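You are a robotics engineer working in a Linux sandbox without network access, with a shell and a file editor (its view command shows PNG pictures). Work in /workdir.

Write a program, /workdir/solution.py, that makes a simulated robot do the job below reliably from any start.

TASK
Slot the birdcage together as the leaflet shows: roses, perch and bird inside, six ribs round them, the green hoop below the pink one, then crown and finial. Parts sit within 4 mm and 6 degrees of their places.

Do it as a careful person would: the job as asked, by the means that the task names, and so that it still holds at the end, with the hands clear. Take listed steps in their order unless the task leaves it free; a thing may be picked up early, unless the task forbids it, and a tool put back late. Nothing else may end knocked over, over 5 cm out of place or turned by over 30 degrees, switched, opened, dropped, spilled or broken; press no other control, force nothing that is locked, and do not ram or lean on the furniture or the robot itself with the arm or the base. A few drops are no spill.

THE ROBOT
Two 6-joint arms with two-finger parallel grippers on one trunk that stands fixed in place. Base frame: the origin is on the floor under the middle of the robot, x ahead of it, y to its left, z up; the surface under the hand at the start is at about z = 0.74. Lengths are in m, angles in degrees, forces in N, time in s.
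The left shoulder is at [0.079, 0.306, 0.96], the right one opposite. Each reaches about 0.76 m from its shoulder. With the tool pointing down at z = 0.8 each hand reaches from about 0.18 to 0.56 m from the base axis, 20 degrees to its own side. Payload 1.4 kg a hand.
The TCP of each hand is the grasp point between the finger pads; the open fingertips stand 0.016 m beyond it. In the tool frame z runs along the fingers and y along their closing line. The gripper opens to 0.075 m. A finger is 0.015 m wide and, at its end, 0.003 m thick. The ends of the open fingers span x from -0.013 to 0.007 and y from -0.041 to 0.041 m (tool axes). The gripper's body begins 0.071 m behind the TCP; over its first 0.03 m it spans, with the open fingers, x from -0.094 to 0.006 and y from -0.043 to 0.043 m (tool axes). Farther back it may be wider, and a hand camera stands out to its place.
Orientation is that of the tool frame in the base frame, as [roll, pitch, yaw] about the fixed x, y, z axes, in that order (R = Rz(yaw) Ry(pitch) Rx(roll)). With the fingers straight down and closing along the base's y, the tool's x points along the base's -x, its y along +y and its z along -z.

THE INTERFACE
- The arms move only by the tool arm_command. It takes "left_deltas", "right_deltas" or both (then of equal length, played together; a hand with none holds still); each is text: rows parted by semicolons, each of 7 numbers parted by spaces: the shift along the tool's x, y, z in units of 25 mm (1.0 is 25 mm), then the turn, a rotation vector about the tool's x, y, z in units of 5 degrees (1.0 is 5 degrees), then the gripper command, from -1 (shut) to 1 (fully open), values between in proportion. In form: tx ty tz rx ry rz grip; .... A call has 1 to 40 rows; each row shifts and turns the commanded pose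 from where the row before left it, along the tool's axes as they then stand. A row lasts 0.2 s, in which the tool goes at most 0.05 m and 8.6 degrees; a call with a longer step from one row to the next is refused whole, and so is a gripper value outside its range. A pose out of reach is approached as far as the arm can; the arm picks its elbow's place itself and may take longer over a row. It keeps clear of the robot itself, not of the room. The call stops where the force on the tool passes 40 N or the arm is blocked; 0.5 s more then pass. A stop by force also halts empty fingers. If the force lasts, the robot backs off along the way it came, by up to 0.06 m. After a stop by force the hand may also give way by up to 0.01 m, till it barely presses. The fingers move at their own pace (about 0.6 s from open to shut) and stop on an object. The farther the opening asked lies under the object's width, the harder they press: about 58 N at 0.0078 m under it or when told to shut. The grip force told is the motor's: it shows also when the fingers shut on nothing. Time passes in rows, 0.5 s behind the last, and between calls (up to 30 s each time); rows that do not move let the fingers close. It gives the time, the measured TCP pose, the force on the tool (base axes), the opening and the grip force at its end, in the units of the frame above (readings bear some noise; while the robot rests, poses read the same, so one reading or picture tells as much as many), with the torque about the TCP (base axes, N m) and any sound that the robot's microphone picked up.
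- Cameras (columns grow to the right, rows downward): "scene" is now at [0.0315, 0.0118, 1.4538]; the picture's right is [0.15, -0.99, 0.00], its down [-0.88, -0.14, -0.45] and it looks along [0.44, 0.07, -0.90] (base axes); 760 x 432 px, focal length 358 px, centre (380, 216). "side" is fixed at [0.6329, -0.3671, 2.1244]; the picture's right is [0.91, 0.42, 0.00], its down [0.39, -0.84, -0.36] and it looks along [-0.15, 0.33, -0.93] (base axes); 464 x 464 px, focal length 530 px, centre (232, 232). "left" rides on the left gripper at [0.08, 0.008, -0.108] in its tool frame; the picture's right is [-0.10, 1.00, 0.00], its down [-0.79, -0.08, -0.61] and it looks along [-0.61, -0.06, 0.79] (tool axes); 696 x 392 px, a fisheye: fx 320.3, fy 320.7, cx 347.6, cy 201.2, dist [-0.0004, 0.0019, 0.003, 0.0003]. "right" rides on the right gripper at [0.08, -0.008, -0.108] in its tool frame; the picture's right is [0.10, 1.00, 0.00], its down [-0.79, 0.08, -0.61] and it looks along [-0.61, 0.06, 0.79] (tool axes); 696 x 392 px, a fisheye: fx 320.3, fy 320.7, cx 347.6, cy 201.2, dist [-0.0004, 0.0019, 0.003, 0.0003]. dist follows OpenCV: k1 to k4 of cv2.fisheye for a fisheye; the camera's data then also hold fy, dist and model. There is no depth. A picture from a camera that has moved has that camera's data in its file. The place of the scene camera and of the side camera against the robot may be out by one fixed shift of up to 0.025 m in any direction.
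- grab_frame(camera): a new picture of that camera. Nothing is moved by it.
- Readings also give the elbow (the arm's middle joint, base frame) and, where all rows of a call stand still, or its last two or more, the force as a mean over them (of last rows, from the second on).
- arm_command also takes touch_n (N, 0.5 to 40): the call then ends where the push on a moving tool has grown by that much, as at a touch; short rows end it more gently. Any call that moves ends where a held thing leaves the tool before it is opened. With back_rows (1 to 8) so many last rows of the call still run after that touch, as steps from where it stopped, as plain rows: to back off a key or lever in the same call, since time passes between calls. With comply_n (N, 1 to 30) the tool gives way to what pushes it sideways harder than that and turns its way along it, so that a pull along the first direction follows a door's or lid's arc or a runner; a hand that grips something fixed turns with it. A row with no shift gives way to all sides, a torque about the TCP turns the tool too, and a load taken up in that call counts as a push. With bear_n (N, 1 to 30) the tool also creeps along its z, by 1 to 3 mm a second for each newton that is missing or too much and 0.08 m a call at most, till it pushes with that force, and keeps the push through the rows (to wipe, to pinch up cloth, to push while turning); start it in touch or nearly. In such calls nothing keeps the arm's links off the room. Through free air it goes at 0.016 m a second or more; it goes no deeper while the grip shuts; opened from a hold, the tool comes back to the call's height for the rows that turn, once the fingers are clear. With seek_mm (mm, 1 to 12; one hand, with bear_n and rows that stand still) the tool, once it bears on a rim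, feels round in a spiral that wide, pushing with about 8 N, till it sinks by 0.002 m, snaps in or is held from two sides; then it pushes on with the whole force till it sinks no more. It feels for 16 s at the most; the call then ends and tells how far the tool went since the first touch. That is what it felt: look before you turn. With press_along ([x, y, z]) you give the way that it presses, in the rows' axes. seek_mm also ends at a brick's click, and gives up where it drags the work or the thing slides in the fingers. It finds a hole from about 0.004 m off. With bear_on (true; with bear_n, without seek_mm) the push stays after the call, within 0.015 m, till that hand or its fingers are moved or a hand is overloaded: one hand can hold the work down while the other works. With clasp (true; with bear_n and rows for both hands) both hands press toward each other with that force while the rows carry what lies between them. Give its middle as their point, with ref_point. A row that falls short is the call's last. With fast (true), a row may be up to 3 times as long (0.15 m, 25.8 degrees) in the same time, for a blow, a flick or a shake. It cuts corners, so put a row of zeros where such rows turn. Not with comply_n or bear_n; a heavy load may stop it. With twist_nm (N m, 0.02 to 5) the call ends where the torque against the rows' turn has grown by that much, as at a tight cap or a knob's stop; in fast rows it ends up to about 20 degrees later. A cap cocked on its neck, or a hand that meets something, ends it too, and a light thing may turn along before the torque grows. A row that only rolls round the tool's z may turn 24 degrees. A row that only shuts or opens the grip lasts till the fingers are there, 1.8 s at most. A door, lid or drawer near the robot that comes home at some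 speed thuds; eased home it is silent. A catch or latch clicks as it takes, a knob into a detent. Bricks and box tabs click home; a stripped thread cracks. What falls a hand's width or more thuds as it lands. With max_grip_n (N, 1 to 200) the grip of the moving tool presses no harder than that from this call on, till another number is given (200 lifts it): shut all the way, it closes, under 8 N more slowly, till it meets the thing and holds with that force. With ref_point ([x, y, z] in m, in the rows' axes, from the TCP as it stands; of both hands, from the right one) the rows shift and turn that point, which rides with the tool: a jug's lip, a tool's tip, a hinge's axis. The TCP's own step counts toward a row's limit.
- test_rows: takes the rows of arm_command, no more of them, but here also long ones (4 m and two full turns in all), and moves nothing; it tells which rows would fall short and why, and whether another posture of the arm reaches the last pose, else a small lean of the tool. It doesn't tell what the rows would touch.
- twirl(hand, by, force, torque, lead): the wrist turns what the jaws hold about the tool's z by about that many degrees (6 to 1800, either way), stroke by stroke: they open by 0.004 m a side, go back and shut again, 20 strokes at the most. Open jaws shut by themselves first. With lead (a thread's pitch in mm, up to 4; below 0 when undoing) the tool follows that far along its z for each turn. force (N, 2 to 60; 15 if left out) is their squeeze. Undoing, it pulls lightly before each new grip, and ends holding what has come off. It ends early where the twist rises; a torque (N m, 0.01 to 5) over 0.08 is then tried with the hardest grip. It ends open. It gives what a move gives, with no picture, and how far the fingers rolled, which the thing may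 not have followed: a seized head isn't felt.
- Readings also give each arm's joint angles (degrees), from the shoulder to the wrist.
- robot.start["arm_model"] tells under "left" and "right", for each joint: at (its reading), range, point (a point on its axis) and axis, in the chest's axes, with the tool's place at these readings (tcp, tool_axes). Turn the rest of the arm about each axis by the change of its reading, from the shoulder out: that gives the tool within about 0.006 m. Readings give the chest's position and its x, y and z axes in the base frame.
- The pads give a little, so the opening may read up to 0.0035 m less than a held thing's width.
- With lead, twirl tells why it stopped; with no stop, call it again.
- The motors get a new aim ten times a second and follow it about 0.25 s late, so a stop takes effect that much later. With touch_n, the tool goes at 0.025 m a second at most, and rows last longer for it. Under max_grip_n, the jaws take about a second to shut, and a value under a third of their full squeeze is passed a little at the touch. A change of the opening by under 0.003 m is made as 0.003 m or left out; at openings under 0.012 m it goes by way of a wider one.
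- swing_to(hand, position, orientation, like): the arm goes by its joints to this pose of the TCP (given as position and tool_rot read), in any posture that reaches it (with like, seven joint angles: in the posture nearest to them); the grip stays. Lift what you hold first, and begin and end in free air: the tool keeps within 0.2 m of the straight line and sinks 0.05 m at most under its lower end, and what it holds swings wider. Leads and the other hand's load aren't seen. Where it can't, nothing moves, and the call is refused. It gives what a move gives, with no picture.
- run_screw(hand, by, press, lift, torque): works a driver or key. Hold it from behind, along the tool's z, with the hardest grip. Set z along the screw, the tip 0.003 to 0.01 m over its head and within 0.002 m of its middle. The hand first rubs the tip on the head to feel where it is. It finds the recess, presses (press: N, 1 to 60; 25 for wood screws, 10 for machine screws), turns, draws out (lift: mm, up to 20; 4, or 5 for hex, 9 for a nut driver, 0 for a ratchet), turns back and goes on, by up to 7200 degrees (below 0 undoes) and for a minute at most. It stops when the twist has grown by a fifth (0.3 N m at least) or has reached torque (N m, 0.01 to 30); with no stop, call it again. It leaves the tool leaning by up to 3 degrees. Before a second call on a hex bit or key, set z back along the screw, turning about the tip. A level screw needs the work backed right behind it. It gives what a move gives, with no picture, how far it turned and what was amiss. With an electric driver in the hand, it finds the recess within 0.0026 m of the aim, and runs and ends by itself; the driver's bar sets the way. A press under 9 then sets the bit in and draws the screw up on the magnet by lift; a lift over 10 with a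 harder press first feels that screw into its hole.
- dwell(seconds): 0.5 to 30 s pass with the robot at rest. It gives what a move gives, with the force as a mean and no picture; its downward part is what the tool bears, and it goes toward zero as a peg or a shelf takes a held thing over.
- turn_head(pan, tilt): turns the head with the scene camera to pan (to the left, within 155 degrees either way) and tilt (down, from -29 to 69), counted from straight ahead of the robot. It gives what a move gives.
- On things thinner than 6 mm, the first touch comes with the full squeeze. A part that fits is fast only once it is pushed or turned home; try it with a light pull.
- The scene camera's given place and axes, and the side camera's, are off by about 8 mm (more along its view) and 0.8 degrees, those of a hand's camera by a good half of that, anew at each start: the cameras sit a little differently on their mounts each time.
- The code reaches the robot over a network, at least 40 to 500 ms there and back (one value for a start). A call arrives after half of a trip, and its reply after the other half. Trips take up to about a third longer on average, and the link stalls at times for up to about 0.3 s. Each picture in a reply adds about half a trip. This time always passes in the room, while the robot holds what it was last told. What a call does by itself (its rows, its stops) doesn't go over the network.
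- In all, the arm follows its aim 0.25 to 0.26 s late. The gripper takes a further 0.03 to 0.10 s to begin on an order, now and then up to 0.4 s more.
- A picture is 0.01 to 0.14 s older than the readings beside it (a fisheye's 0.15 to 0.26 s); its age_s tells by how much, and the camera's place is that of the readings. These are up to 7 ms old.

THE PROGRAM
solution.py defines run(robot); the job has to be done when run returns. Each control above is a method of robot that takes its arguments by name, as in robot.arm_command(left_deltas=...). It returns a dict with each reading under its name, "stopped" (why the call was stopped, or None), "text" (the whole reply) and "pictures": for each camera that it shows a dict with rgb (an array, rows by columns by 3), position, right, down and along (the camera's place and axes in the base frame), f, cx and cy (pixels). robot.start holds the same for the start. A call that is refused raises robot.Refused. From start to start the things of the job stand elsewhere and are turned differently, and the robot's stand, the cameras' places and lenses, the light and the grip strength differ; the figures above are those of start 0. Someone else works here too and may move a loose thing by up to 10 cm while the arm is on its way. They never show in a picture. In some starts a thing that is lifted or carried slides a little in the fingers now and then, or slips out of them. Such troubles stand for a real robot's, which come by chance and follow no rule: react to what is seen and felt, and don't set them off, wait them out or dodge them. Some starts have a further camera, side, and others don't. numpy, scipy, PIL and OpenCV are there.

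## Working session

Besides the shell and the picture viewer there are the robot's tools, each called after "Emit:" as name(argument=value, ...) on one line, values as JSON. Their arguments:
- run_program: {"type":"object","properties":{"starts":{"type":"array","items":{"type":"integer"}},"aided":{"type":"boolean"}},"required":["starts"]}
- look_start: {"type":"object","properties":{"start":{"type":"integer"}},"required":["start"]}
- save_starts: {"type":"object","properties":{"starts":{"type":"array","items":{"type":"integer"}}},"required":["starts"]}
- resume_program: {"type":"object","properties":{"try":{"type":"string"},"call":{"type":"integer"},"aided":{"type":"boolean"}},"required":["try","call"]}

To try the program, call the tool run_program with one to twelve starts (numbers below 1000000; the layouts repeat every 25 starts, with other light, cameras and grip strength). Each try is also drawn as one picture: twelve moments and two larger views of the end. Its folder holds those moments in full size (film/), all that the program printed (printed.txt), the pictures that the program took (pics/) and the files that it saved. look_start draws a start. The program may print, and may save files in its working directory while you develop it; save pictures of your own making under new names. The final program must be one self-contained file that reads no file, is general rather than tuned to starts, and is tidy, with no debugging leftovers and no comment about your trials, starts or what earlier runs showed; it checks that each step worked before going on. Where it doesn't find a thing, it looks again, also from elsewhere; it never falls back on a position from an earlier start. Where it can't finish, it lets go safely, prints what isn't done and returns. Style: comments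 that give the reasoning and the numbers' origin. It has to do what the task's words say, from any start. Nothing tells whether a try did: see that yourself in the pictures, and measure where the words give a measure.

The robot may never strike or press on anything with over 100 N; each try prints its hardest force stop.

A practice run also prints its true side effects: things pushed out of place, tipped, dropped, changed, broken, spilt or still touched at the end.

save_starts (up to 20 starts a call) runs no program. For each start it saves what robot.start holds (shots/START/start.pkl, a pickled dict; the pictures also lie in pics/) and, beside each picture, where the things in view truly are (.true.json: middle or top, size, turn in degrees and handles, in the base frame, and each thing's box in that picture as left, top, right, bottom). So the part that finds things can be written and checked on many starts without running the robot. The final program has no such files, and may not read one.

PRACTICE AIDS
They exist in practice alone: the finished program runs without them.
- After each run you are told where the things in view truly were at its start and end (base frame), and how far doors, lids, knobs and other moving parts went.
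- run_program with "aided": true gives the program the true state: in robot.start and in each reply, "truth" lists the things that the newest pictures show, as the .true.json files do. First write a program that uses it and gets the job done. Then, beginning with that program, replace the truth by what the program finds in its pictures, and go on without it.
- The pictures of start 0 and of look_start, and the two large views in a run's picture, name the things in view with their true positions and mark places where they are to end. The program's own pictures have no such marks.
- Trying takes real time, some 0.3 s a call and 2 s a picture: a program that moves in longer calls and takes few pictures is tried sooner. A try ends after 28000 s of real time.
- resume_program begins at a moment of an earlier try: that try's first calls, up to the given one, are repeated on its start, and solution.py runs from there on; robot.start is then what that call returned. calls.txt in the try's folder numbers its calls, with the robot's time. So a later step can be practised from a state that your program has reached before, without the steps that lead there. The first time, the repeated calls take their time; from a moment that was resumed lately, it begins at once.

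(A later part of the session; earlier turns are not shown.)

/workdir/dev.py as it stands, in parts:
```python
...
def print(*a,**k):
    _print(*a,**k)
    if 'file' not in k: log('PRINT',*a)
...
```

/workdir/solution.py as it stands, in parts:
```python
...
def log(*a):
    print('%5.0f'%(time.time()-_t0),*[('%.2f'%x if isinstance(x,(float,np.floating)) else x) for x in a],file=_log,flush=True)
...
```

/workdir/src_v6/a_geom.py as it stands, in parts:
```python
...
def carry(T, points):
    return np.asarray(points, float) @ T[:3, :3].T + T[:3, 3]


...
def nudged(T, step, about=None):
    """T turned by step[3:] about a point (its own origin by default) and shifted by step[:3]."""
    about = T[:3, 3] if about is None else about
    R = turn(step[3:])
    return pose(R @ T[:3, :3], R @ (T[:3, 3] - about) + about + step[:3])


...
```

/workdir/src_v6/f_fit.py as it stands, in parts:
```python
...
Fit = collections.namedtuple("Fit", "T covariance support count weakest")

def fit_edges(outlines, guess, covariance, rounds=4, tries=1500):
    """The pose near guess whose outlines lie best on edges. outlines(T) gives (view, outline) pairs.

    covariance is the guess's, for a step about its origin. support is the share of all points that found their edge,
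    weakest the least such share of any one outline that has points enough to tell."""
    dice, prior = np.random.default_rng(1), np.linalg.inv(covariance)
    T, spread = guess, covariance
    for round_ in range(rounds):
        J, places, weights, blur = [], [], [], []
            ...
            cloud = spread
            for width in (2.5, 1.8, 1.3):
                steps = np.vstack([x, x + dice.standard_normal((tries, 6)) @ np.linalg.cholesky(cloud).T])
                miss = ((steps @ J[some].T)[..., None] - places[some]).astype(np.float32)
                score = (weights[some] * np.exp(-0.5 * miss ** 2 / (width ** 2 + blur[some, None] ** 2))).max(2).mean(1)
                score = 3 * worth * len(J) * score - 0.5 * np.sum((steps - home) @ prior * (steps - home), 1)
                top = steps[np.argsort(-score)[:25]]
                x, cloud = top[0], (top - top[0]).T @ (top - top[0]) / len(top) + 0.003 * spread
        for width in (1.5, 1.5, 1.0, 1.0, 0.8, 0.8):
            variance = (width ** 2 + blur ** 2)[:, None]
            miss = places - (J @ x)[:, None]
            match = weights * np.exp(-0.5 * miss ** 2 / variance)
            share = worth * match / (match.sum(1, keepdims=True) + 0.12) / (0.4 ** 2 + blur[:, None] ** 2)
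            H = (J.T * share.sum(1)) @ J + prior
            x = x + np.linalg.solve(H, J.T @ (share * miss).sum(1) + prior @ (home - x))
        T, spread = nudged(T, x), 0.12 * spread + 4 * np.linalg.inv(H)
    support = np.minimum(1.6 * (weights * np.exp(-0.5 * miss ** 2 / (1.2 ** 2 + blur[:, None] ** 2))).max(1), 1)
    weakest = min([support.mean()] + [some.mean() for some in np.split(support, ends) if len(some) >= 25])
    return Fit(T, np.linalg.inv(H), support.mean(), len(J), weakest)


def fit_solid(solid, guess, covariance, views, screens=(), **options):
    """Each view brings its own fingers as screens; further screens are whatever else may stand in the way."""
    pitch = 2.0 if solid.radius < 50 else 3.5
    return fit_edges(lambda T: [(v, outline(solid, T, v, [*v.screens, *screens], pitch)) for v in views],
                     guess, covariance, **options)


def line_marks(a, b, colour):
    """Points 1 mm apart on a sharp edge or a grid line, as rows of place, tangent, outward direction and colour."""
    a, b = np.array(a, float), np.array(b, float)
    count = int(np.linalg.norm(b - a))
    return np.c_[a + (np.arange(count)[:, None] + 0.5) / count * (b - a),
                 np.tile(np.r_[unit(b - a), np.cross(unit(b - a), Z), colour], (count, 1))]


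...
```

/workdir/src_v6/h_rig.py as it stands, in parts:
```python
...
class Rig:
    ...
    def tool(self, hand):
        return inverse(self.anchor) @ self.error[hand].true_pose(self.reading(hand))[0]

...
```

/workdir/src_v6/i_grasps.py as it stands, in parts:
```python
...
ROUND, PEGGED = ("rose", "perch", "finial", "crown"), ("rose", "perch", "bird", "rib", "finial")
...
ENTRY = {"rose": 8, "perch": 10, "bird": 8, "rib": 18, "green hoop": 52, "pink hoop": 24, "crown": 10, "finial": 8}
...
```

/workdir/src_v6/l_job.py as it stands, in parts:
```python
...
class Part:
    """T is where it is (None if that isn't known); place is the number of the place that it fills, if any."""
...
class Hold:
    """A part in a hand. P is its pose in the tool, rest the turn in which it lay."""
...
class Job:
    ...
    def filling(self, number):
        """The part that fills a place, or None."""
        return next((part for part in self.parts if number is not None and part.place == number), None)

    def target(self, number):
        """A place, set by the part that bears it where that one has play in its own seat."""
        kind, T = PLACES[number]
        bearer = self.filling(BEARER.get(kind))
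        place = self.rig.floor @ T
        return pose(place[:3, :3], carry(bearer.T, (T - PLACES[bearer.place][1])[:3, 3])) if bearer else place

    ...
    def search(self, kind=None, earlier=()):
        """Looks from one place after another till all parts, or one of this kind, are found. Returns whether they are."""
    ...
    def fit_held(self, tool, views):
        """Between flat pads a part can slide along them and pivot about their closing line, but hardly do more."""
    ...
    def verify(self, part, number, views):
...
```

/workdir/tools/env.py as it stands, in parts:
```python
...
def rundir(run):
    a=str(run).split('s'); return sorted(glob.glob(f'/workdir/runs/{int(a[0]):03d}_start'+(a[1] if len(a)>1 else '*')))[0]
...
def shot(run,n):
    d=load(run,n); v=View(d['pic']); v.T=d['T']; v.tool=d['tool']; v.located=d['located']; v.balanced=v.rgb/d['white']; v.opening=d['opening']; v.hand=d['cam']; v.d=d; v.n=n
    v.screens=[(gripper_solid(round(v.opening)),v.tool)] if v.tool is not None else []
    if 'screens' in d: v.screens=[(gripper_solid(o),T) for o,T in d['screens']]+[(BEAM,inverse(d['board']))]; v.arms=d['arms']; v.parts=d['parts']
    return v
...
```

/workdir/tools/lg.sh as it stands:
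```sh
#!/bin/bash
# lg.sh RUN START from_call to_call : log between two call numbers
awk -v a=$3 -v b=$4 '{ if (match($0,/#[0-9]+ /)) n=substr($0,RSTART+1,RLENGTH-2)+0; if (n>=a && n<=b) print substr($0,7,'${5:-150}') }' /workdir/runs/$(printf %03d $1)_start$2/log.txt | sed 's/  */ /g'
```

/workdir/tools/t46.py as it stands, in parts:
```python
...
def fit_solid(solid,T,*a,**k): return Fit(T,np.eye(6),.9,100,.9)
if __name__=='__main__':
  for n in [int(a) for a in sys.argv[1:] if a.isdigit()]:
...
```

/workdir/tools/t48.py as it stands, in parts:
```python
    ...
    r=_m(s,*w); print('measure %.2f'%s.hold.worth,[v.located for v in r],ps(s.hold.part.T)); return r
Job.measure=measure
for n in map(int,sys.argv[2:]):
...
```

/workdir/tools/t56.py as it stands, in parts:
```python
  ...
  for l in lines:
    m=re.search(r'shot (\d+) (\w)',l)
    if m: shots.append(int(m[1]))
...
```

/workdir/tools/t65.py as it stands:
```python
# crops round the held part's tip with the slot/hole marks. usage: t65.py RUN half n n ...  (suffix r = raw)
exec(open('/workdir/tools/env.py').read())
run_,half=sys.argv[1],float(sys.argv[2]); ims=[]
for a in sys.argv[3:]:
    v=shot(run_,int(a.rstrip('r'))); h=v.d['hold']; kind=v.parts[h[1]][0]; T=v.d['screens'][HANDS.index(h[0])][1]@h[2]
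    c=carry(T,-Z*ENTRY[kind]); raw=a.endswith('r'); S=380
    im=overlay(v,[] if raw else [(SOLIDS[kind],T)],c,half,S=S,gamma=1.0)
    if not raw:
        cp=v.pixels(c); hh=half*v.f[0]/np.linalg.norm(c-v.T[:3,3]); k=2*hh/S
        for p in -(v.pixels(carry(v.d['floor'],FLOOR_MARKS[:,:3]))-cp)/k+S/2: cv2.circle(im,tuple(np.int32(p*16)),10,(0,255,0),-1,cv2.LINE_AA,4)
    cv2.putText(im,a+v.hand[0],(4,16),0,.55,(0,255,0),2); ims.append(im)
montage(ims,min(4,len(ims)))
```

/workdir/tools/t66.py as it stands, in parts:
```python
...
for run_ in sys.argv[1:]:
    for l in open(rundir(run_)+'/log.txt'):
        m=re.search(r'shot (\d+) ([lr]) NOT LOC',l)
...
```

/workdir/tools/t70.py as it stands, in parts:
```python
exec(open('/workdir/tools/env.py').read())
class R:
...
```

```bash
cd /workdir && cat > tools/t72.py <<'E'
# replays whole holds (pick .. let go) that ended in a good verify. usage: t72.py VARIANT kinds(comma) RUN...
exec(open('/workdir/tools/env.py').read())
import re
def holds(run_):
    out=[]; cur=[]; shots=[]
    for l in open(rundir(run_)+'/log.txt'):
        m=re.search(r'shot (\d+) (\w)',l)
        if m: shots.append(int(m[1]))
        elif re.search(r'   (pick|hand_over) ',l): cur=[]; shots=[]
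        elif '=measure' in l: cur.append(('m',shots)); shots=[]
        elif re.search(r'   push ',l): cur.append(('p',None))
        elif '=verify' in l: out.append((l.split('=verify ')[1].split(' off')[0],cur,True)); cur=[]; shots=[]
        elif 'PRINT' in l and any(k=='p' for k,_ in cur) and 'finial' in l: out.append(('finial',cur,False)); cur=[]; shots=[]
        elif '=watch' in l or '=sight' in l: shots=[]
    return out
def replay(run_,seq,anchor=False):
    h=None; res=[]; pre=None
    for k,shots in seq:
        if k=='p':
            pre=h.P if h else None; res.append(None); continue
        vs=[shot(run_,n) for n in shots[-3:]]
        if not vs or not vs[-1].d['hold']: continue
        hand,i,P=vs[-1].d['hold']; own=[v for v in vs if v.hand==hand]
        if not own: continue
        own=own[-1]; vs=[own]+[v for v in vs if v.n>own.n][-1:]; w=vs[-1]
        if not own.located and len(vs)>1: return None
        own.screens=w.screens
        J=Job.__new__(Job); J.rig=Rig.__new__(Rig); J.rig.floor=w.d.get('floor',np.eye(4)); J.rig.tool=lambda h:own.tool; J.parts=[]
        for kk,T,pl in w.parts: p=Part(kk); p.T=T; p.place=pl; J.parts.append(p)
        if h is None or h.hand!=hand: h=Hold.__new__(Hold); h.hand,h.P,h.worth=hand,P,1.
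        h.part=J.parts[i]; J.hold=h
        if anchor and pre is not None: h.P=pre
        J.fit_held(own.tool,[v for v in vs if v.located or v is own]); kind=h.part.kind
        n=next(k for k in range(15) if not J.filling(k)); tgt=J.target(n)[:3,3]
        f=lambda P:np.r_[(carry(own.tool@P,-Z*ENTRY[kind]*(kind in PEGGED))-tgt)[:2],(own.tool@P)[2,3]-tgt[2]]
        res.append((f(h.P),f(pre) if pre is not None else None,h.worth,own.tool[2,0]))
    return res
if __name__=='__main__':
    variant=sys.argv[1]; kinds=sys.argv[2].replace('_',' ').split(','); exec(open('/workdir/tools/var_%s.py'%variant).read()); E={}
    for run_ in sys.argv[3:]:
        for kind,seq,ok in holds(run_):
            if kind not in kinds: continue
            r=replay(run_,seq,ANCHOR)
            if not r or r[-1] is None and ok: continue
            s=' '.join('P' if x is None else '%.1f'%x[0][2] for x in r)
            if ok and r[-1][1] is not None: E.setdefault(kind,[]).append(np.r_[r[-1][0],r[-1][1]])
            if kind=='finial': print(run_,kind,ok,'r%d'%round(10*[x for x in r if x][-1][3]),s[:90],'| last',*([r[-1][0].round(1),r[-1][1].round(1)] if ok and r[-1][1] is not None else []),flush=True)
    for k,e in E.items():
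        e=np.array(e); print(variant,k,len(e),'fit xy %.2f h %.2f+-%.2f | prepush xy %.2f h %.2f+-%.2f'%(np.sqrt((e[:,:2]**2).sum(1).mean()),e[:,2].mean(),e[:,2].std(),np.sqrt((e[:,3:5]**2).sum(1).mean()),e[:,5].mean(),e[:,5].std()),flush=True)
    pickle.dump(E,open('/workdir/dry/E_%s_%s.pkl'%(variant,kinds[0]),'wb'))
E
echo "ANCHOR=False" > tools/var_0.py; echo "ANCHOR=True" > tools/var_a.py
export OMP_NUM_THREADS=1 OPENBLAS_NUM_THREADS=1; R=$(ls -d runs/01[789]_start* | sed 's/runs.0//; s/_start/s/' | tr '\n' ' '); echo $R > dry/R.txt
(time python tools/t72.py 0 finial $R > dry/f0.txt 2>&1) 2>&1 | grep real & python tools/t72.py a finial $R > dry/fa.txt 2>&1; wait; cat dry/f0.txt dry/fa.txt
```

```text
real	1m46.901s
17s27 finial True r-8 -164.8 18.5 11.0 P 1.0 1.0 | last [-3.   3.1  1. ] [-3.2  3.3  1. ]
17s33 finial True r-8 -164.0 19.1 10.0 P 0.9 0.7 | last [-3.2  2.4  0.7] [-3.2  2.1  0.5]
17s47 finial True r-5 -164.0 19.1 10.4 P -0.1 -0.3 | last [-1.   0.4 -0.3] [-1.1  0.3 -0.2]
17s49 finial True r-8 -163.4 16.9 9.2 P 0.3 | last [-0.9 -0.2  0.3] [-0.9 -0.2  0.3]
17s53 finial True r-8 -169.9 18.2 9.4 P 0.8 0.7 | last [-2.9  2.   0.7] [-2.9  2.   0.8]
18s57 finial True r-8 -164.6 17.7 9.7 P 0.9 0.9 | last [-0.7  0.6  0.9] [-0.7  0.3  0.9]
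18s59 finial False r5 -169.7 17.4 8.8 P 1.0 1.1 4.6 5.9 4.7 4.0 4.0 4.1 4.2 P 5.1 5.3 3.3 5.3 3.8 4.1 P 3.7 4.4  | last
18s59 finial False r-6 -160.7 18.4 9.5 P 0.7 2.1 | last
18s59 finial False r-7 83.2 91.5 27.8 P 10.4 1.9 1.9 1.6 | last
18s62 finial False r4 -169.2 18.4 7.9 P 7.9 6.4 5.5 P 5.9 5.9 4.8 4.1 3.7 4.8 4.7 3.7 P -1.7 -1.0 8.1 8.2 9.6 P  | last
18s62 finial False r4 30.3 15.4 9.8 9.2 8.4 8.5 P -0.9 1.7 4.5 5.3 7.4 9.4 9.4 10.5 10.3 P 8.8 P 8.9 10.9 10.0 1 | last
18s63 finial True r-7 -164.4 20.4 8.4 10.4 P 1.0 0.8 | last [-2.2  0.3  0.8] [-2.   0.3  0.8]
18s65 finial True r8 -165.0 15.7 10.1 P 1.7 1.6 1.9 | last [-3.  -0.6  1.9] [-3.7 -0.6  1. ]
18s79 finial True r-8 -163.9 20.1 10.5 P 0.8 0.3 | last [-1.4 -0.9  0.3] [ 1.4  0.9 -0.1]
19s26 finial True r-5 -163.7 20.1 10.0 P 0.4 | last [ 1.6 -0.8  0.4] [ 1.7 -0.7  0.2]
19s34 finial True r4 -173.0 20.4 9.9 P 1.3 1.5 1.2 1.3 | last [-1.3 -1.   1.3] [-1.4 -0.9  1.5]
19s37 finial True r5 -169.9 19.7 9.6 P 1.5 0.8 | last [-1.8 -0.5  0.8] [-2.2 -0.6  0.5]
19s50 finial True r4 -165.7 14.0 10.6 P 1.6 1.3 1.0 | last [-0.5 -0.5  1. ] [-0.5 -0.6  1.3]
19s56 finial True r-7 -165.3 18.9 11.0 P 0.6 0.6 | last [-2.   1.6  0.6] [-1.3  1.1  0.4]
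19s68 finial True r-7 -164.8 20.5 9.6 P 0.5 0.7 1.0 | last [-2.5 -0.1  1. ] [-2.5 -0.1  1.1]
19s70 finial False r4 -168.5 19.2 11.0 P 2.1 3.8 5.0 9.6 9.6 10.7 11.5 11.1 10.9 10.2 12.2 P 9.6 9.3 P 7.4 11.7  | last
19s70 finial False r4 18.3 12.4 12.0 9.4 P 1.4 1.0 11.3 10.6 11.5 P 11.0 P 10.9 11.1 P 1.7 1.4 2.1 | last
19s71 finial True r-5 -162.7 15.9 9.4 P 0.0 1.1 | last [-0.3 -0.5  1.1] [-0.2 -0.2  1.2]
0 finial 16 fit xy 2.38 h 0.79+-0.47 | prepush xy 2.41 h 0.69+-0.48
17s27 finial True r-8 -164.8 18.5 11.0 P 1.0 1.0 | last [-3.1  3.3  1. ] [-3.2  3.3  1. ]
17s33 finial True r-8 -164.0 19.1 10.0 P 0.9 0.7 | last [-3.2  2.3  0.7] [-3.2  2.1  0.5]
17s47 finial True r-5 -164.0 19.1 10.4 P -0.1 -0.3 | last [-1.   0.4 -0.3] [-1.1  0.3 -0.2]
17s49 finial True r-8 -163.4 16.9 9.2 P 0.3 | last [-0.9 -0.2  0.3] [-0.9 -0.2  0.3]
17s53 finial True r-8 -169.9 18.2 9.4 P 0.8 0.7 | last [-2.9  2.   0.7] [-2.9  2.   0.8]
18s57 finial True r-8 -164.6 17.7 9.7 P 0.9 0.9 | last [-0.7  0.6  0.9] [-0.7  0.3  0.9]
18s59 finial False r5 -169.7 17.4 8.8 P 1.0 1.1 4.6 5.8 4.6 3.9 3.8 3.9 4.1 P 4.9 5.1 3.0 5.0 3.5 3.8 P 3.4 4.1  | last
18s59 finial False r-6 -160.7 18.4 9.5 P 0.7 1.9 | last
18s59 finial False r-7 83.2 91.5 27.8 P 10.4 1.9 1.8 1.6 | last
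18s62 finial False r4 -169.2 18.4 7.9 P 7.9 6.3 5.6 P 5.8 5.8 4.7 4.0 3.6 4.5 4.5 3.7 P -1.7 -1.7 7.4 8.2 9.5 P  | last
18s62 finial False r4 30.3 15.4 9.8 9.2 8.4 8.5 P -0.9 1.4 4.2 4.2 6.4 6.4 6.7 8.3 7.3 P 6.0 P 6.2 6.9 5.3 5.5 5 | last
18s63 finial True r-7 -164.4 20.4 8.4 10.4 P 1.0 0.8 | last [-2.1  0.2  0.8] [-2.   0.3  0.8]
18s65 finial True r8 -165.0 15.7 10.1 P 1.7 1.5 1.8 | last [-3.1 -0.5  1.8] [-3.7 -0.6  1. ]
18s79 finial True r-8 -163.9 20.1 10.5 P 0.8 0.3 | last [-1.5 -0.9  0.3] [ 1.4  0.9 -0.1]
19s26 finial True r-5 -163.7 20.1 10.0 P 0.4 | last [ 1.6 -0.8  0.4] [ 1.7 -0.7  0.2]
19s34 finial True r4 -173.0 20.4 9.9 P 1.3 1.5 1.2 1.3 | last [-1.3 -1.   1.3] [-1.4 -0.9  1.5]
19s37 finial True r5 -169.9 19.7 9.6 P 1.5 0.8 | last [-2.  -0.5  0.8] [-2.2 -0.6  0.5]
19s50 finial True r4 -165.7 14.0 10.6 P 1.6 1.3 1.0 | last [-0.4 -0.5  1. ] [-0.5 -0.6  1.3]
19s56 finial True r-7 -165.3 18.9 11.0 P 0.6 0.6 | last [-1.8  1.5  0.6] [-1.3  1.1  0.4]
19s68 finial True r-7 -164.8 20.5 9.6 P 0.5 0.7 1.0 | last [-2.6 -0.2  1. ] [-2.5 -0.1  1.1]
19s70 finial False r4 -168.5 19.2 11.0 P 2.1 1.5 2.0 5.5 6.8 6.2 7.9 7.0 7.2 6.2 8.2 P 5.4 6.6 P 6.1 10.5 7.0 7. | last
19s70 finial False r4 18.3 12.4 12.0 9.4 P 1.4 1.1 11.3 10.4 11.5 P 11.0 P 10.9 11.1 P 1.7 1.4 2.2 | last
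19s71 finial True r-5 -162.7 15.9 9.4 P 0.0 1.1 | last [-0.2 -0.3  1.1] [-0.2 -0.2  1.2]
a finial 16 fit xy 2.40 h 0.79+-0.45 | prepush xy 2.41 h 0.69+-0.48
```

```bash
cd /workdir && cat > tools/var_b.py <<'E'
ANCHOR=True
_src=open('/workdir/src/f_fit.py').read(); _src=_src[_src.index('def fit_edges'):_src.index('def line_marks')]
for a,b in [("rounds=4, tries=1500)","rounds=4, tries=1500, swell=0.01)"),
("""        for width in (1.5, 1.5, 1.0, 1.0, 0.8, 0.8):
""","""        J = np.c_[J, block_diag(*np.split(np.ones((len(J), 1)), ends))]
        x, home = (np.pad(step, (0, len(ends) + 1)) for step in (x, home))
        belief = block_diag(prior, np.eye(len(ends) + 1) / swell ** 2)
        for width in (1.5, 1.5, 1.0, 1.0, 0.8, 0.8):
"""),("@ J + prior","@ J + belief"),("+ prior @ (home - x))","+ belief @ (home - x))"),
("T, spread = nudged(T, x), 0.12 * spread + 4 * np.linalg.inv(H)","T, found = nudged(T, x[:6]), np.linalg.inv(H)[:6, :6]; spread = 0.12 * spread + 4 * found; SW[:]=x[6:]"),
("Fit(T, np.linalg.inv(H),","Fit(T, found,"),("guess, covariance, **options)","guess, covariance, swell=SWELL, **options)")]:
    assert a in _src,a; _src=_src.replace(a,b)
SW=[]; SWELL=0.6; exec(_src)
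_fh=Job.fit_held; ALL={}
def fit_held(s,t,v):
    _fh(s,t,v); ALL.setdefault(s.hold.part.kind,[]).append((SW+[np.nan])[:2])
Job.fit_held=fit_held
import atexit; atexit.register(lambda:print({k:(np.nanmean(v,0).round(2),np.nanstd(v,0).round(2)) for k,v in ALL.items()}))
E
export OMP_NUM_THREADS=1 OPENBLAS_NUM_THREADS=1; R=$(cat dry/R.txt)
python tools/t72.py b finial $R > dry/fb.txt 2>&1 ; cat dry/fb.txt
(python tools/t72.py b rose,perch,bird,crown $R > dry/sb.txt 2>&1 &  python tools/t72.py 0 rose,perch,bird,crown $R > dry/s0.txt 2>&1; wait) > /dev/null 2>&1 &
```

```text
17s27 finial True r-8 -164.7 18.6 11.0 P 1.1 1.0 | last [-3.1  3.4  1. ] [-3.2  3.4  1. ]
17s33 finial True r-8 -164.0 19.2 10.2 P 1.0 0.8 | last [-3.1  2.2  0.8] [-3.1  1.9  0.6]
17s47 finial True r-5 -164.1 19.0 10.4 P -0.1 -0.3 | last [-1.   0.4 -0.3] [-1.   0.2 -0.2]
17s49 finial True r-8 -163.4 16.9 9.2 P 0.3 | last [-1.  -0.2  0.3] [-0.9 -0.2  0.3]
17s53 finial True r-8 -169.9 18.3 9.4 P 0.8 0.7 | last [-3.   2.2  0.7] [-2.9  2.2  0.8]
18s57 finial True r-8 -164.6 17.7 9.8 P 1.0 1.0 | last [-0.7  0.3  1. ] [-0.7  0.1  1. ]
18s59 finial False r5 -169.7 17.5 8.9 P 1.1 1.1 4.6 5.9 4.6 3.9 3.9 4.0 4.1 P 5.0 5.1 3.0 5.1 3.5 3.7 P 3.3 4.0  | last
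18s59 finial False r-6 -160.7 18.4 9.5 P 0.7 2.0 | last
18s59 finial False r-7 83.2 91.5 27.8 P 10.4 1.9 1.9 1.7 | last
18s62 finial False r4 -169.3 18.3 7.8 P 7.8 6.3 5.4 P 5.7 5.7 4.5 3.8 3.4 4.4 4.3 3.6 P -1.9 -1.9 7.2 8.1 9.4 P  | last
18s62 finial False r4 30.3 15.7 10.4 9.8 8.7 8.3 P -1.0 0.4 3.4 4.3 6.6 6.0 6.3 7.8 6.9 P 5.2 P 5.0 6.3 4.6 5.1  | last
18s63 finial True r-7 -164.3 20.3 8.2 10.4 P 1.1 0.9 | last [-2.1  0.2  0.9] [-2.1  0.4  0.8]
18s65 finial True r8 -166.0 15.4 10.1 P 1.6 1.2 1.4 | last [-3.3  0.1  1.4] [-3.9  0.2  1. ]
18s79 finial True r-8 -163.8 20.1 10.6 P 0.8 0.3 | last [-1.4 -0.9  0.3] [ 1.4  0.9 -0.1]
19s26 finial True r-5 -163.7 20.1 9.9 P 0.3 | last [ 1.6 -0.8  0.3] [ 1.8 -0.7  0.2]
19s34 finial True r4 -169.8 20.8 9.9 P 1.3 1.5 1.2 1.4 | last [-1.6  1.7  1.4] [-1.6  1.6  1.6]
19s37 finial True r5 -169.9 19.6 9.5 P 1.4 0.8 | last [-2.1 -1.2  0.8] [-2.3 -1.4  0.5]
19s50 finial True r4 -170.6 13.9 10.9 P 1.8 1.3 1.3 | last [-0.2  1.   1.3] [-0.4  1.6  1.5]
19s56 finial True r-7 -165.3 19.0 11.1 P 0.7 0.7 | last [-2.   1.6  0.7] [-1.4  1.1  0.5]
19s68 finial True r-7 -164.7 20.5 9.6 P 0.5 0.7 1.0 | last [-2.6 -0.2  1. ] [-2.6 -0.1  1.1]
19s70 finial False r4 -168.5 18.9 10.6 P 1.3 1.2 1.3 5.4 5.0 5.9 7.3 6.2 6.6 5.5 7.8 P 4.9 4.7 P 2.4 6.4 5.5 6.8 | last
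19s70 finial False r4 18.3 12.5 11.8 9.2 P 1.3 1.1 11.4 10.2 11.4 P 11.0 P 10.9 11.2 P 1.7 1.2 2.1 | last
19s71 finial True r-5 -162.6 15.9 9.4 P 0.2 1.2 | last [-0.3 -0.4  1.2] [-0.2 -0.2  1.2]
b finial 16 fit xy 2.50 h 0.80+-0.45 | prepush xy 2.53 h 0.72+-0.49
{'finial': (array([0.47, 0.03]), array([0.36, 0.21])), 'pink hoop': (array([-0.05,  0.11]), array([0.07, 0.04]))}
```

```bash
cd /workdir && f(){ sed -n "$2,$3p" runs/019_start$1/log.txt | cut -c7-150 | sed 's/  */ /g'; }; for s in 68 37 50; do grep -nE "PRINT|BOARD|CAGE|SHORT|NOMAT|NOT LOC" runs/019_start$s/log.txt | cut -c1-120; done; n=$(grep -n "met something" runs/019_start68/log.txt | cut -d: -f1); f 68 $((n-12)) $((n+40))
```

```text
147:  640 PRINT Trying again, as the left hand met something on its way in to the perch
526: 3294 PRINT Trying again, as the rib doesn't go into its place
848: 4961 PRINT Trying again, as the fingers have no room at the crown
988: 5630 PRINT The birdcage is together.
173:  891 PRINT Trying again, as the perch doesn't go into its place
815: 4658 PRINT The birdcage is together.
53:  308 PRINT Trying again, as the rose is no longer where it was
67:  353 PRINT Trying again, as the rose is no longer where it was
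929: 5455 PRINT The birdcage is together.
 #90 shot 36 l [-0.3 -0.3 -0.6 0. 0.1 0. ] 
 #91 shot 37 r [ 0. -0.1 -0. -0. -0. -0. ] 
 =refit rose sup 0.86 n 122 off [-28.9 0.1 24.9] tilt 1.3 yaw 60.7
 =verify rose off [0.4 1.3]
FILL 3 perch t=168
 fetch [state 91] t=168
 pick perch at [-195.1 54.1 9.1] tilt 91.0 yaw 96.8 axis -83: l w14 @[-3, 0, 21] 32/-58/r-5 open 20 c11.4
 #92 arm l 8 F [-0. 0. 0.] w 20.0/0N 
 #93 shot 38 l [-0.6 -0.3 -0. -0.2 0. -0.1] 
 =sight True [-195.3 53.7 9.1] tilt 91.0 yaw 96.5 axis -83
 #94 arm l 8 {'touch_n': 10} F [-0. 0. 1.] w 20.0/0N stopped in row 8 (left hand): the force on the tool changed by as much as was asked; 
 #95 arm l 3 F [ 0. -2. -1.] w 20.0/0N 
PRINT Trying again, as the left hand met something on its way in to the perch
 audit [state 95] t=179
 #96 arm l 9 F [-1. 1. 1.] w 20.0/0N 
 =watch True 48/-45/r-7 [-21. 12. 93.]
 #97 shot 39 l [-0.8 0.4 -0.2 -0. 0.1 0. ] 
 #98 arm r 1 F [-3. 0. -0.] w 45.4/0N 
 =watch True 36/75/r-6 [-32. -89. 151.]
 #99 shot 40 r [-0.1 -0.5 0.2 -0. -0. -0.1] 
 =refit rose sup 0.86 n 120 off [ 0.3 -0.2 -0.6] 1.80
 =refit rose sup 0.92 n 115 off [ 0.3 -0.1 -0.4] 0.90
 =refit rose sup 0.89 n 128 off [ 0.1 -0. -0.6] 0.60
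 fetch [state 99] t=185
 pick perch at [-195.3 53.7 9.1] tilt 91.0 yaw 96.5 axis -83: r w14 @[4, 0, 24] 17/-25/r2 open 20 c10.6
 RRT 3 86 deg
 #100 arm l 19 F [1. 0. 1.] w 20.0/0N 
 #101 arm r 9 F [ 0. -2. 0.] w 20.3/0N 
 #102 shot 41 r [-1. 0.3 -0.6 -0.1 0. 0.1] 
 =sight True [-195.3 53.4 9.1] tilt 91.0 yaw 96.3 axis -84
 #103 arm r 1 F [0. 1. 0.] w 20.3/0N 
 #104 arm r 8 {'touch_n': 10} F [-0. -2. 1.] w 20.3/0N 
 #105 arm r 1 F [-0. 0. 2.] w 20.3/0N 
 #106 arm r 1 {'max_grip_n': 7} F [ 0. -1. 1.] w 12.4/6N 
 #107 arm r 1 {'max_grip_n': 200} F [-0. -1. 1.] w 11.3/58N 
 #108 arm r 4 F [-0. 1. -0.] w 11.3/58N 
 #109 shot 42 r [ 0.6 -0.4 -0.6 -0. 0.1 -0.2] 
 =measure sup 0.93 dP [-0.5 -0.2 -0. 0. 0.3 0.4] [-194.9 52.3 36.1] tilt 90.6 yaw 95.1 axis -84
 pass_on [state 109] t=207
 set_down r w14 @[-5, -1, 24] 9/126/r2 open 32 c1.7
 #110 arm r 28 F [-0. -0. 0.] w 11.3/58N 
 #111 shot 43 r [-0.4 0.4 0.1 -0.3 0.2 0.1] 
 =measure sup 0.77 dP [-0.2 -0. -0.1 0. -0.2 0. ] [ -88. -117.7 26. ] tilt 91.5 yaw 30.7 axis 126
 #112 arm r 6 {'touch_n': 10} F [-1. -0. 5.] w 11.3/57N 
 #113 arm r 1 {'max_grip_n': 200} F [-0. -0. 1.] w 32.4/0N 
 #114 arm r 4 F [-0. -0. -1.] w 32.4/0N 
 #115 shot 44 r [-0. 0. -0.9 0. 0. 0. ] 
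 =sight True [ -88.4 -118.1 9.1] tilt 91.0 yaw -53.6 axis 126
 fetch [state 115] t=221
 pick perch at [ -88.4 -118.1 9.1] tilt 91.0 yaw -53.6 axis 126: r w16 @[-4, 0, 47] 21/-54/r4 open 34 c2.4
 #116 arm r 26 F [-1. -0. 1.] w 32.4/0N 
 #117 shot 45 r [-0. 0.7 0.1 0.1 -0. 0.1] 
 =sight True [ -88.3 -118.1 9.1] tilt 91.0 yaw -53.5 axis 126
```

```bash
cd /workdir && f(){ sed -n "$2,$3p" runs/019_start$1/log.txt | cut -c7-130 | sed 's/  */ /g' | grep -v " shot "; }; f 68 440 560; echo ....; f 68 838 885; echo ....; f 37 122 200
```

```text
 insert r w14 @[2, -1, 73] 59/59/r-9 open 32 c1.6
 #279 arm r 13 F [-2. 0. 1.] w 13.3/58N 
 #280 arm l 16 F [1. 1. 1.] w 22.0/0N 
 =watch True 36/-75/r-6 [ 15. 60. 156.]
 =measure sup 0.57 dP [ 0.2 0.3 -1. 0.9 1.2 0.8] tip [-0.3 -3.2] h 30.4 lean [-1.2 0.8 -1.3]
 #283 arm r 3 {'touch_n': 15.0} F [3. 0. 1.] w 13.3/58N 
 #284 arm r 1 F [ 3. 1. -2.] w 13.3/58N 
 #285 arm r 1 F [ 0. 0. -1.] w 13.3/58N 
 =measure sup 0.59 dP [ 0. 0.1 0.2 0.2 -0.1 0.2] tip [-0.6 0.7] h 19.3 lean [ 0. 0.1 -0.3]
 push 19.28
 #288 arm r 15 F [0. 0. 2.] w 13.3/58N 
 #289 arm r 3 F [-1. -1. 6.] w 13.3/58N 
 #290 arm r 8 F [-1. 0. 6.] w 13.3/58N 
 #291 arm r 3 F [ 3. 1. -0.] w 13.3/58N 
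 =measure sup 0.61 dP [ 2.3 0.5 -5.3 0.5 4.1 0.7] tip [-1.1 0.1] h 18.3 lean [-1.6 1.5 -0.2]
 #294 arm r 1 F [ 0. 1. -0.] w 13.3/58N 
 =measure sup 0.61 dP [-0.1 0. 0.3 0.5 -0.2 0.2] tip [-0.4 -0.2] h 20.5 lean [-1.4 1.2 -0.8]
 push 20.48
 #297 arm r 16 F [-0. -1. 2.] w 13.3/58N 
 #298 arm r 20 F [ 1. -0. 2.] w 13.3/58N 
 #299 arm r 3 F [-1. -0. 4.] w 13.3/58N 
 #300 arm r 8 F [-1. -1. 7.] w 13.3/58N 
 #301 arm r 4 F [-1. -0. -1.] w 13.3/58N 
 =measure sup 0.63 dP [ 1.3 0. -3.4 0.4 2.6 0.2] tip [-0.6 0.1] h 21.0 lean [-2.4 2.1 -1.1]
 #304 arm r 2 {'touch_n': 15.0} F [ 0. 0. -0.] w 13.3/58N 
 #305 arm r 1 F [2. 0. 0.] w 13.3/58N 
 #306 arm r 1 F [-2. 0. 1.] w 13.3/58N 
 =measure sup 0.64 dP [0.1 0. 0. 0.4 0.4 0.2] tip [-0.1 -1.6] h 21.0 lean [-0.2 0.2 -0.4]
 push 20.99
 #309 arm r 16 F [ 0. -0. 1.] w 13.3/58N 
 #310 arm r 20 F [-1. -1. 3.] w 13.3/58N 
 #311 arm r 3 F [-2. -1. 5.] w 13.3/58N 
 #312 arm r 8 F [-2. -0. 5.] w 13.3/58N 
 #313 arm r 4 F [-1. 0. -1.] w 13.3/58N 
 =measure sup 0.62 dP [ 1.2 0.6 -3.5 0.3 2.5 0.6] tip [1.8 0.2] h 21.1 lean [-0.6 0.6 0.1]
 #316 arm r 1 {'touch_n': 15.0} F [1. 0. 1.] w 13.3/58N 
 =measure sup 0.60 dP [-0.2 -0.1 -0.2 0.5 0.4 0.1] tip [1.3 0.5] h 20.9 lean [-0.4 0. -0.5]
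 push 20.89
 #319 arm r 16 F [2. 0. 0.] w 13.3/59N 
 #320 arm r 20 F [ 1. -1. 2.] w 13.3/58N 
 #321 arm r 2 F [ 0. 0. -1.] w 13.3/58N 
 =measure sup 0.64 dP [ 0.1 -0.3 -0.3 0.3 0.4 -0.1] tip [1. 0.8] h 20.6 lean [ 0.3 -0.2 -0.4]
 #324 arm r 1 {'touch_n': 15.0} F [ 1. 1. -1.] w 13.3/58N 
 #325 arm r 1 F [-0. -0. 1.] w 13.3/58N 
 =measure sup 0.58 dP [ 0.3 -0.1 -0.3 -0.5 0. -0.2] tip [-0.9 -1.1] h 20.6 lean [-0.2 -0.1 0.7]
 push 20.59
 #328 arm r 16 F [1. 1. 1.] w 13.3/58N 
 #329 arm r 20 F [ 1. -1. 2.] w 13.3/58N 
 #330 arm r 2 F [-1. 0. -1.] w 13.3/58N 
 =measure sup 0.62 dP [-0.6 -0.2 1.3 -0. -1. -0.2] tip [-0.8 -0.1] h 20.3 lean [ 1.3 -0.9 0.9]
 #333 arm r 2 {'touch_n': 15.0} F [-2. -0. -0.] w 13.3/58N 
 #334 arm r 1 F [-0. 0. -1.] w 13.3/58N 
 #335 arm r 1 F [ 1. 0. -1.] w 13.3/58N 
 =measure sup 0.61 dP [-0.4 0. 0.5 0.3 -0. 0.1] tip [ 1.7 -0.8] h 20.4 lean [-0.2 -0.2 -0.3]
 push 20.41
 #338 arm r 16 F [ 0. -1. 3.] w 13.3/58N 
 #339 arm r 20 F [1. 0. 1.] w 13.3/58N 
 #340 arm r 2 F [-0. 0. -1.] w 13.3/58N 
 =measure sup 0.62 dP [ 0.8 0.3 -1.7 0.2 1. 0.3] tip [1.5 0.4] h 19.7 lean [-0.3 0.5 -0.4]
 #343 arm r 2 F [ 0. 0. -1.] w 13.3/58N 
PRINT Trying again, as the rib doesn't go into its place
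 pass_on [state 343] t=656
 =measure sup 0.59 dP [ 0.4 -0.1 -0.9 0.2 0.7 0. ] tip [ 1.5 -0.8] h 28.7 lean [-1.1 0.8 -0.7]
 insert r w14 @[2, 0, 72] 71/65/r-9 open 32 c3.6
 #345 arm r 1 F [-2. 0. 1.] w 13.3/58N 
 #346 arm l 4 F [ 1. -0. -0.] w 22.0/0N 
 =watch True 36/-75/r-6 [-73. 15. 143.]
 =measure sup 0.65 dP [-0.1 0. 0.9 -1.9 -0.7 -0.7] tip [0.5 0.6] h 29.1 lean [ 0.4 -0.2 2.1]
 #349 arm r 2 {'touch_n': 15.0} F [-2. -0. 0.] w 13.3/58N 
 #350 arm r 1 F [-2. -0. -0.] w 13.3/58N 
 #351 arm r 1 F [-0. -0. 1.] w 13.3/57N 
 =measure sup 0.66 dP [-0.1 -0.1 -0.1 -1.4 -0.1 -0.5] tip [ 1.4 -0.8] h 21.2 lean [ 0.1 -0.2 1.2]
 #354 arm r 1 {'touch_n': 15.0} F [ 2. -0. 0.] w 13.3/58N 
 #355 arm r 1 F [-1. -1. 0.] w 13.3/58N 
 #356 arm r 1 F [ 2. 0. -1.] w 13.3/58N 
 =measure sup 0.63 dP [ 0. 0. 0.1 -0.4 0.1 -0.1] tip [-0.3 -0. ] h 19.9 lean [-0.2 0.2 0.6]
 push 19.93
 #359 arm r 16 F [ 4. 1. -2.] w 13.3/58N 
 #360 arm r 20 F [-0. -2. 3.] w 13.3/58N 
 #361 arm r 3 F [-3. -2. 6.] w 13.3/58N 
 #362 arm r 8 F [ 0. -0. -0.] w 13.3/58N 
 #363 arm r 3 F [-1. -1. 1.] w 13.3/58N 
 =measure sup 0.64 dP [-0.3 -0.1 -0.5 -0. 0.3 -0.1] tip [0.4 0.5] h 0.5 lean [-0.1 -0.1 0.3]
 #366 arm r 1 {'max_grip_n': 200} F [1. 0. 1.] w 32.4/0N 
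 #367 arm r 4 F [ 0. 1. -1.] w 32.4/0N 
....
 =refit pink hoop sup 0.91 n 381 off [ 0.8 0.4 113.2] tilt 0.2 yaw 0.3
 =verify pink hoop off [0.9 0.4]
FILL 13 crown t=980
 fetch [state 542] t=980
 pick crown at [-217.4 -252.2 -0. ] tilt 10.5 yaw 168.9: l w55 @[-4, 0, 11] 46/-62/r-7 open 73 c3.5
 #543 arm r 13 F [-1. 2. -2.] w 32.4/0N 
 #544 arm l 24 F [-1. 2. 1.] w 72.7/0N 
 =sight True [-218.1 -250.8 -0.4] tilt 11.9 yaw 176.2
PRINT Trying again, as the fingers have no room at the crown
 audit [state 545] t=992
 #546 arm l 12 F [ 1. -1. 1.] w 72.7/0N 
 =watch True 24/-75/r-4 [-91. 1. 167.]
 #548 arm r 11 F [-4. -1. -0.] w 32.4/0N 
 =watch True 24/46/r-4 [ 26. -107. 202.]
 =refit rose sup 0.93 n 22 off [-0.3 -0.4 -0.8] 1.60
 =refit rose sup 0.93 n 44 off [ 0.7 0.5 -0.4] 1.10
 =refit rose sup 0.82 n 46 off [ 0.5 0.8 -0.7] 0.20
 =refit perch sup 0.83 n 37 off [ 0.9 -0.7 -1.1] 0.80
 =refit bird sup 0.92 n 162 off [ 1.4 -1. -1.6] 1.90
 =refit rib sup 0.80 n 152 off [0.4 0.7 0.2] 0.20
 =refit rib sup 0.73 n 174 off [ 0.2 1. -0.2] 0.90
 =refit rib sup 0.84 n 153 off [0.8 0.8 0.1] 0.30
 =refit rib sup 0.73 n 173 off [ 1. -0.4 -0. ] 0.30
 =refit rib sup 0.74 n 195 off [ 0.9 0. -0.3] 0.70
 =refit rib sup 0.71 n 185 off [ 0.7 -0.3 0.2] 0.50
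 =refit green hoop sup 0.89 n 411 off [ 1.6 0.2 -0.2] 0.10
 =refit pink hoop sup 0.91 n 494 off [ 0.8 1.1 -0.3] 0.20
 fetch [state 549] t=1000
 pick crown at [-218.1 -250.8 -0.4] tilt 11.9 yaw 176.2: r w55 @[3, 0, 12] 21/131/r3 open 73 c2.2
 #550 arm r 16 F [-0. -0. -0.] w 72.4/0N 
 =sight True [-217.9 -251.8 -0.3] tilt 12.0 yaw 176.8
 #552 arm r 1 F [ 1. 0. -1.] w 72.4/0N 
 #553 arm r 8 {'touch_n': 10} F [ 0. -0. 1.] w 72.4/0N 
 #554 arm r 1 F [-0. -0. -1.] w 72.4/0N 
 #555 arm r 1 {'max_grip_n': 7} F [0. 0. 0.] w 53.3/10N 
 #556 arm r 1 {'max_grip_n': 200} F [0. 0. 0.] w 52.7/54N 
 #557 arm r 4 F [ 2. -1. -1.] w 52.7/55N 
 =measure sup 0.98 dP [ 0.9 -0.1 0.6 1.6 5.5 1.1] [-217.5 -250.7 26.7] tilt 6.3 yaw 176.6
 pass_on [state 558] t=1019
 insert r w55 @[-2, 1, 13] 25/-35/r4 open 73 c5.1
 #559 arm l 16 F [ 0. -2. -0.] w 72.7/0N 
 RRT 3 126 deg
....
 #78 arm l 1 {'max_grip_n': 200} F [-1. -0. 1.] w 45.2/0N 
 #79 arm l 4 F [ 1. -1. -1.] w 45.2/0N 
 =refit rose sup 0.81 n 131 off [-28.9 0.1 25. ] tilt 0.9 yaw -59.7
 =verify rose off [0.3 0.9]
FILL 3 perch t=166
 fetch [state 81] t=166
 pick perch at [-123.5 206.4 9.1] tilt 91.0 yaw -16.4 axis 164: l w61 @[1, -3, 20] 1/-16/r0 open 75 c3.8
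 #82 arm l 15 F [0. 1. 0.] w 75.0/0N 
 =sight True [-123.5 206.7 9.1] tilt 91.0 yaw -15.8 axis 164
 #84 arm l 1 F [ 1. -1. 0.] w 75.0/0N 
 #85 arm l 8 {'touch_n': 10} F [-0. -0. 1.] w 75.0/0N 
 #86 arm l 1 {'max_grip_n': 7} F [-0. 0. -0.] w 60.8/7N 
 #87 arm l 1 {'max_grip_n': 200} F [-1. -1. 0.] w 60.2/54N 
 #88 arm l 4 F [-0. -0. -2.] w 60.2/54N 
 =measure sup 0.98 dP [ 2.1 -0.4 1.1 -0.9 0.8 0.2] [-124.1 209.5 35.9] tilt 91.6 yaw 14.7 axis 164
 pass_on [state 89] t=184
 set_down l w61 @[-5, 1, 20] 16/-44/r-3 open 75 c1.7
 #90 arm l 11 F [-1. 1. 1.] w 60.2/55N 
 =measure sup 0.96 dP [ 0.2 -0. 0.2 -0.1 -2. -0.5] [-70.7 124.5 26.3] tilt 91.0 yaw -42.3 axis -136
 #92 arm l 6 {'touch_n': 10} F [-2. 1. 2.] w 60.2/54N 
 #93 arm l 1 {'max_grip_n': 200} F [-0. 1. 1.] w 75.0/0N 
 #94 arm l 4 F [ 2. -1. -2.] w 75.0/0N 
 =sight True [-71.8 125.4 9.1] tilt 91.0 yaw 45.4 axis -135
 fetch [state 95] t=194
 pick perch at [-71.8 125.4 9.1] tilt 91.0 yaw 45.4 axis -135: r w16 @[2, 0, 50] 41/45/r-7 open 34 c3.1
 #96 arm l 18 F [1. 0. 2.] w 75.0/0N 
 #97 arm r 12 F [ 0. 1. -0.] w 34.2/0N 
 =sight True [-71.3 124.6 9. ] tilt 91.0 yaw 43.5 axis -136
 #99 arm r 1 F [ 1. -0. -2.] w 34.2/0N 
 #100 arm r 8 {'touch_n': 10} F [-2. -2. 5.] w 34.2/0N 
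 #101 arm r 1 {'max_grip_n': 7} F [-0. -1. 1.] w 15.2/11N 
 #102 arm r 1 {'max_grip_n': 200} F [ 0. -0. 1.] w 14.4/58N 
 #103 arm r 4 F [ 1. -0. -1.] w 14.4/58N 
 =measure sup 0.92 dP [-0.3 0.3 -0.2 -0.2 0.3 -0.4] [-74.2 124.2 36.7] tilt 90.0 yaw -48.8 axis -136
 pass_on [state 104] t=215
 insert r w16 @[-4, 0, 48] 49/-45/r8 open 34 c2.7
 #105 arm r 25 F [-0. 2. 5.] w 14.4/58N 
 #106 arm l 13 F [-2. 0. -2.] w 75.0/0N 
 =watch True 36/-75/r-6 [ 90. 208. 211.]
 =measure sup 0.95 dP [13. -0.2 12.3 0.1 19.2 0.5] tip [ 20.4 -12.7] h 33.9 lean [-14.2 -16. ]
 #109 arm r 2 F [ 0. 3. -1.] w 14.4/58N 
PRINT Trying again, as the perch doesn't go into its place
 pass_on [state 109] t=230
 =measure sup 0.99 dP [ 0.1 0.1 0. -0.2 0.1 0. ] tip [ 17. -13.] h 33.9 lean [-13.7 -14.7]
 insert r w16 @[-5, 0, 50] 30/106/r5 open 34 c2.2
 #111 arm r 40 F [ 1. -0. 1.] w 14.4/57N 
 #112 arm r 4 F [ 1. -0. 1.] w 14.4/58N 
 #113 arm l 11 F [-1. 1. 1.] w 75.0/0N 
 =watch True 48/-90/r-7 [-89. 57. 107.]
 =measure sup 0.78 dP [-0.5 0. 0.6 -0.3 0.1 0.6] tip [-0.6 -1.2] h 20.2 lean [0.3 0.6]
 #116 arm r 2 {'touch_n': 15.0} F [ 0. -1. 1.] w 14.4/58N 
 #117 arm r 1 F [ 1. -0. -0.] w 14.4/58N 
 #118 arm r 1 F [ 3. -0. -1.] w 14.4/58N 
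 =measure sup 0.74 dP [-0.2 -0.3 0.3 0.3 -0. -0.1] tip [-0.3 -0. ] h 11.7 lean [0.1 0.1]
 push 11.66
 #121 arm r 14 F [ 0. -1. -0.] w 14.4/58N 
 #122 arm r 3 F [-1. 0. 1.] w 14.4/58N 
 =measure sup 0.58 dP [-1. 0.6 -0.6 -0.5 -1.4 -0. ] tip [ 0.5 -0.5] h -1.0 lean [-1.2 -0.7]
 #125 arm r 1 {'max_grip_n': 200} F [-0. 0. 1.] w 34.4/0N 
 #126 arm r 4 F [-2. -0. -0.] w 34.4/0N 
```

```bash
cd /workdir && export OMP_NUM_THREADS=1 OPENBLAS_NUM_THREADS=1; tools/lg.sh 19 68 279 366 | grep -E "shot" | awk '{printf "%s:%s%s ",$1,$3,$4}'; cat dry/s0.txt dry/sb.txt
```

```text
#281:105r #282:106l #286:107r #287:108l #292:109r #293:110l #295:111r #296:112l #302:113r #303:114l #307:115r #308:116l #314:117r #315:118l #317:119r #318:120l #322:121r #323:122l #326:123r #327:124l #331:125r #332:126l #336:127r #337:128l #341:129r #342:130l #344:131r #347:132r #348:133l #352:134r #353:135l #357:136r #358:137l #364:138r #365:139l 
```

```bash
cd /workdir && export OMP_NUM_THREADS=1 OPENBLAS_NUM_THREADS=1; python tools/t65.py 19s68 24 107 108 107r 108r 119 120 119r 120r 136 137 136r 137r
```

```text
(no output)
```

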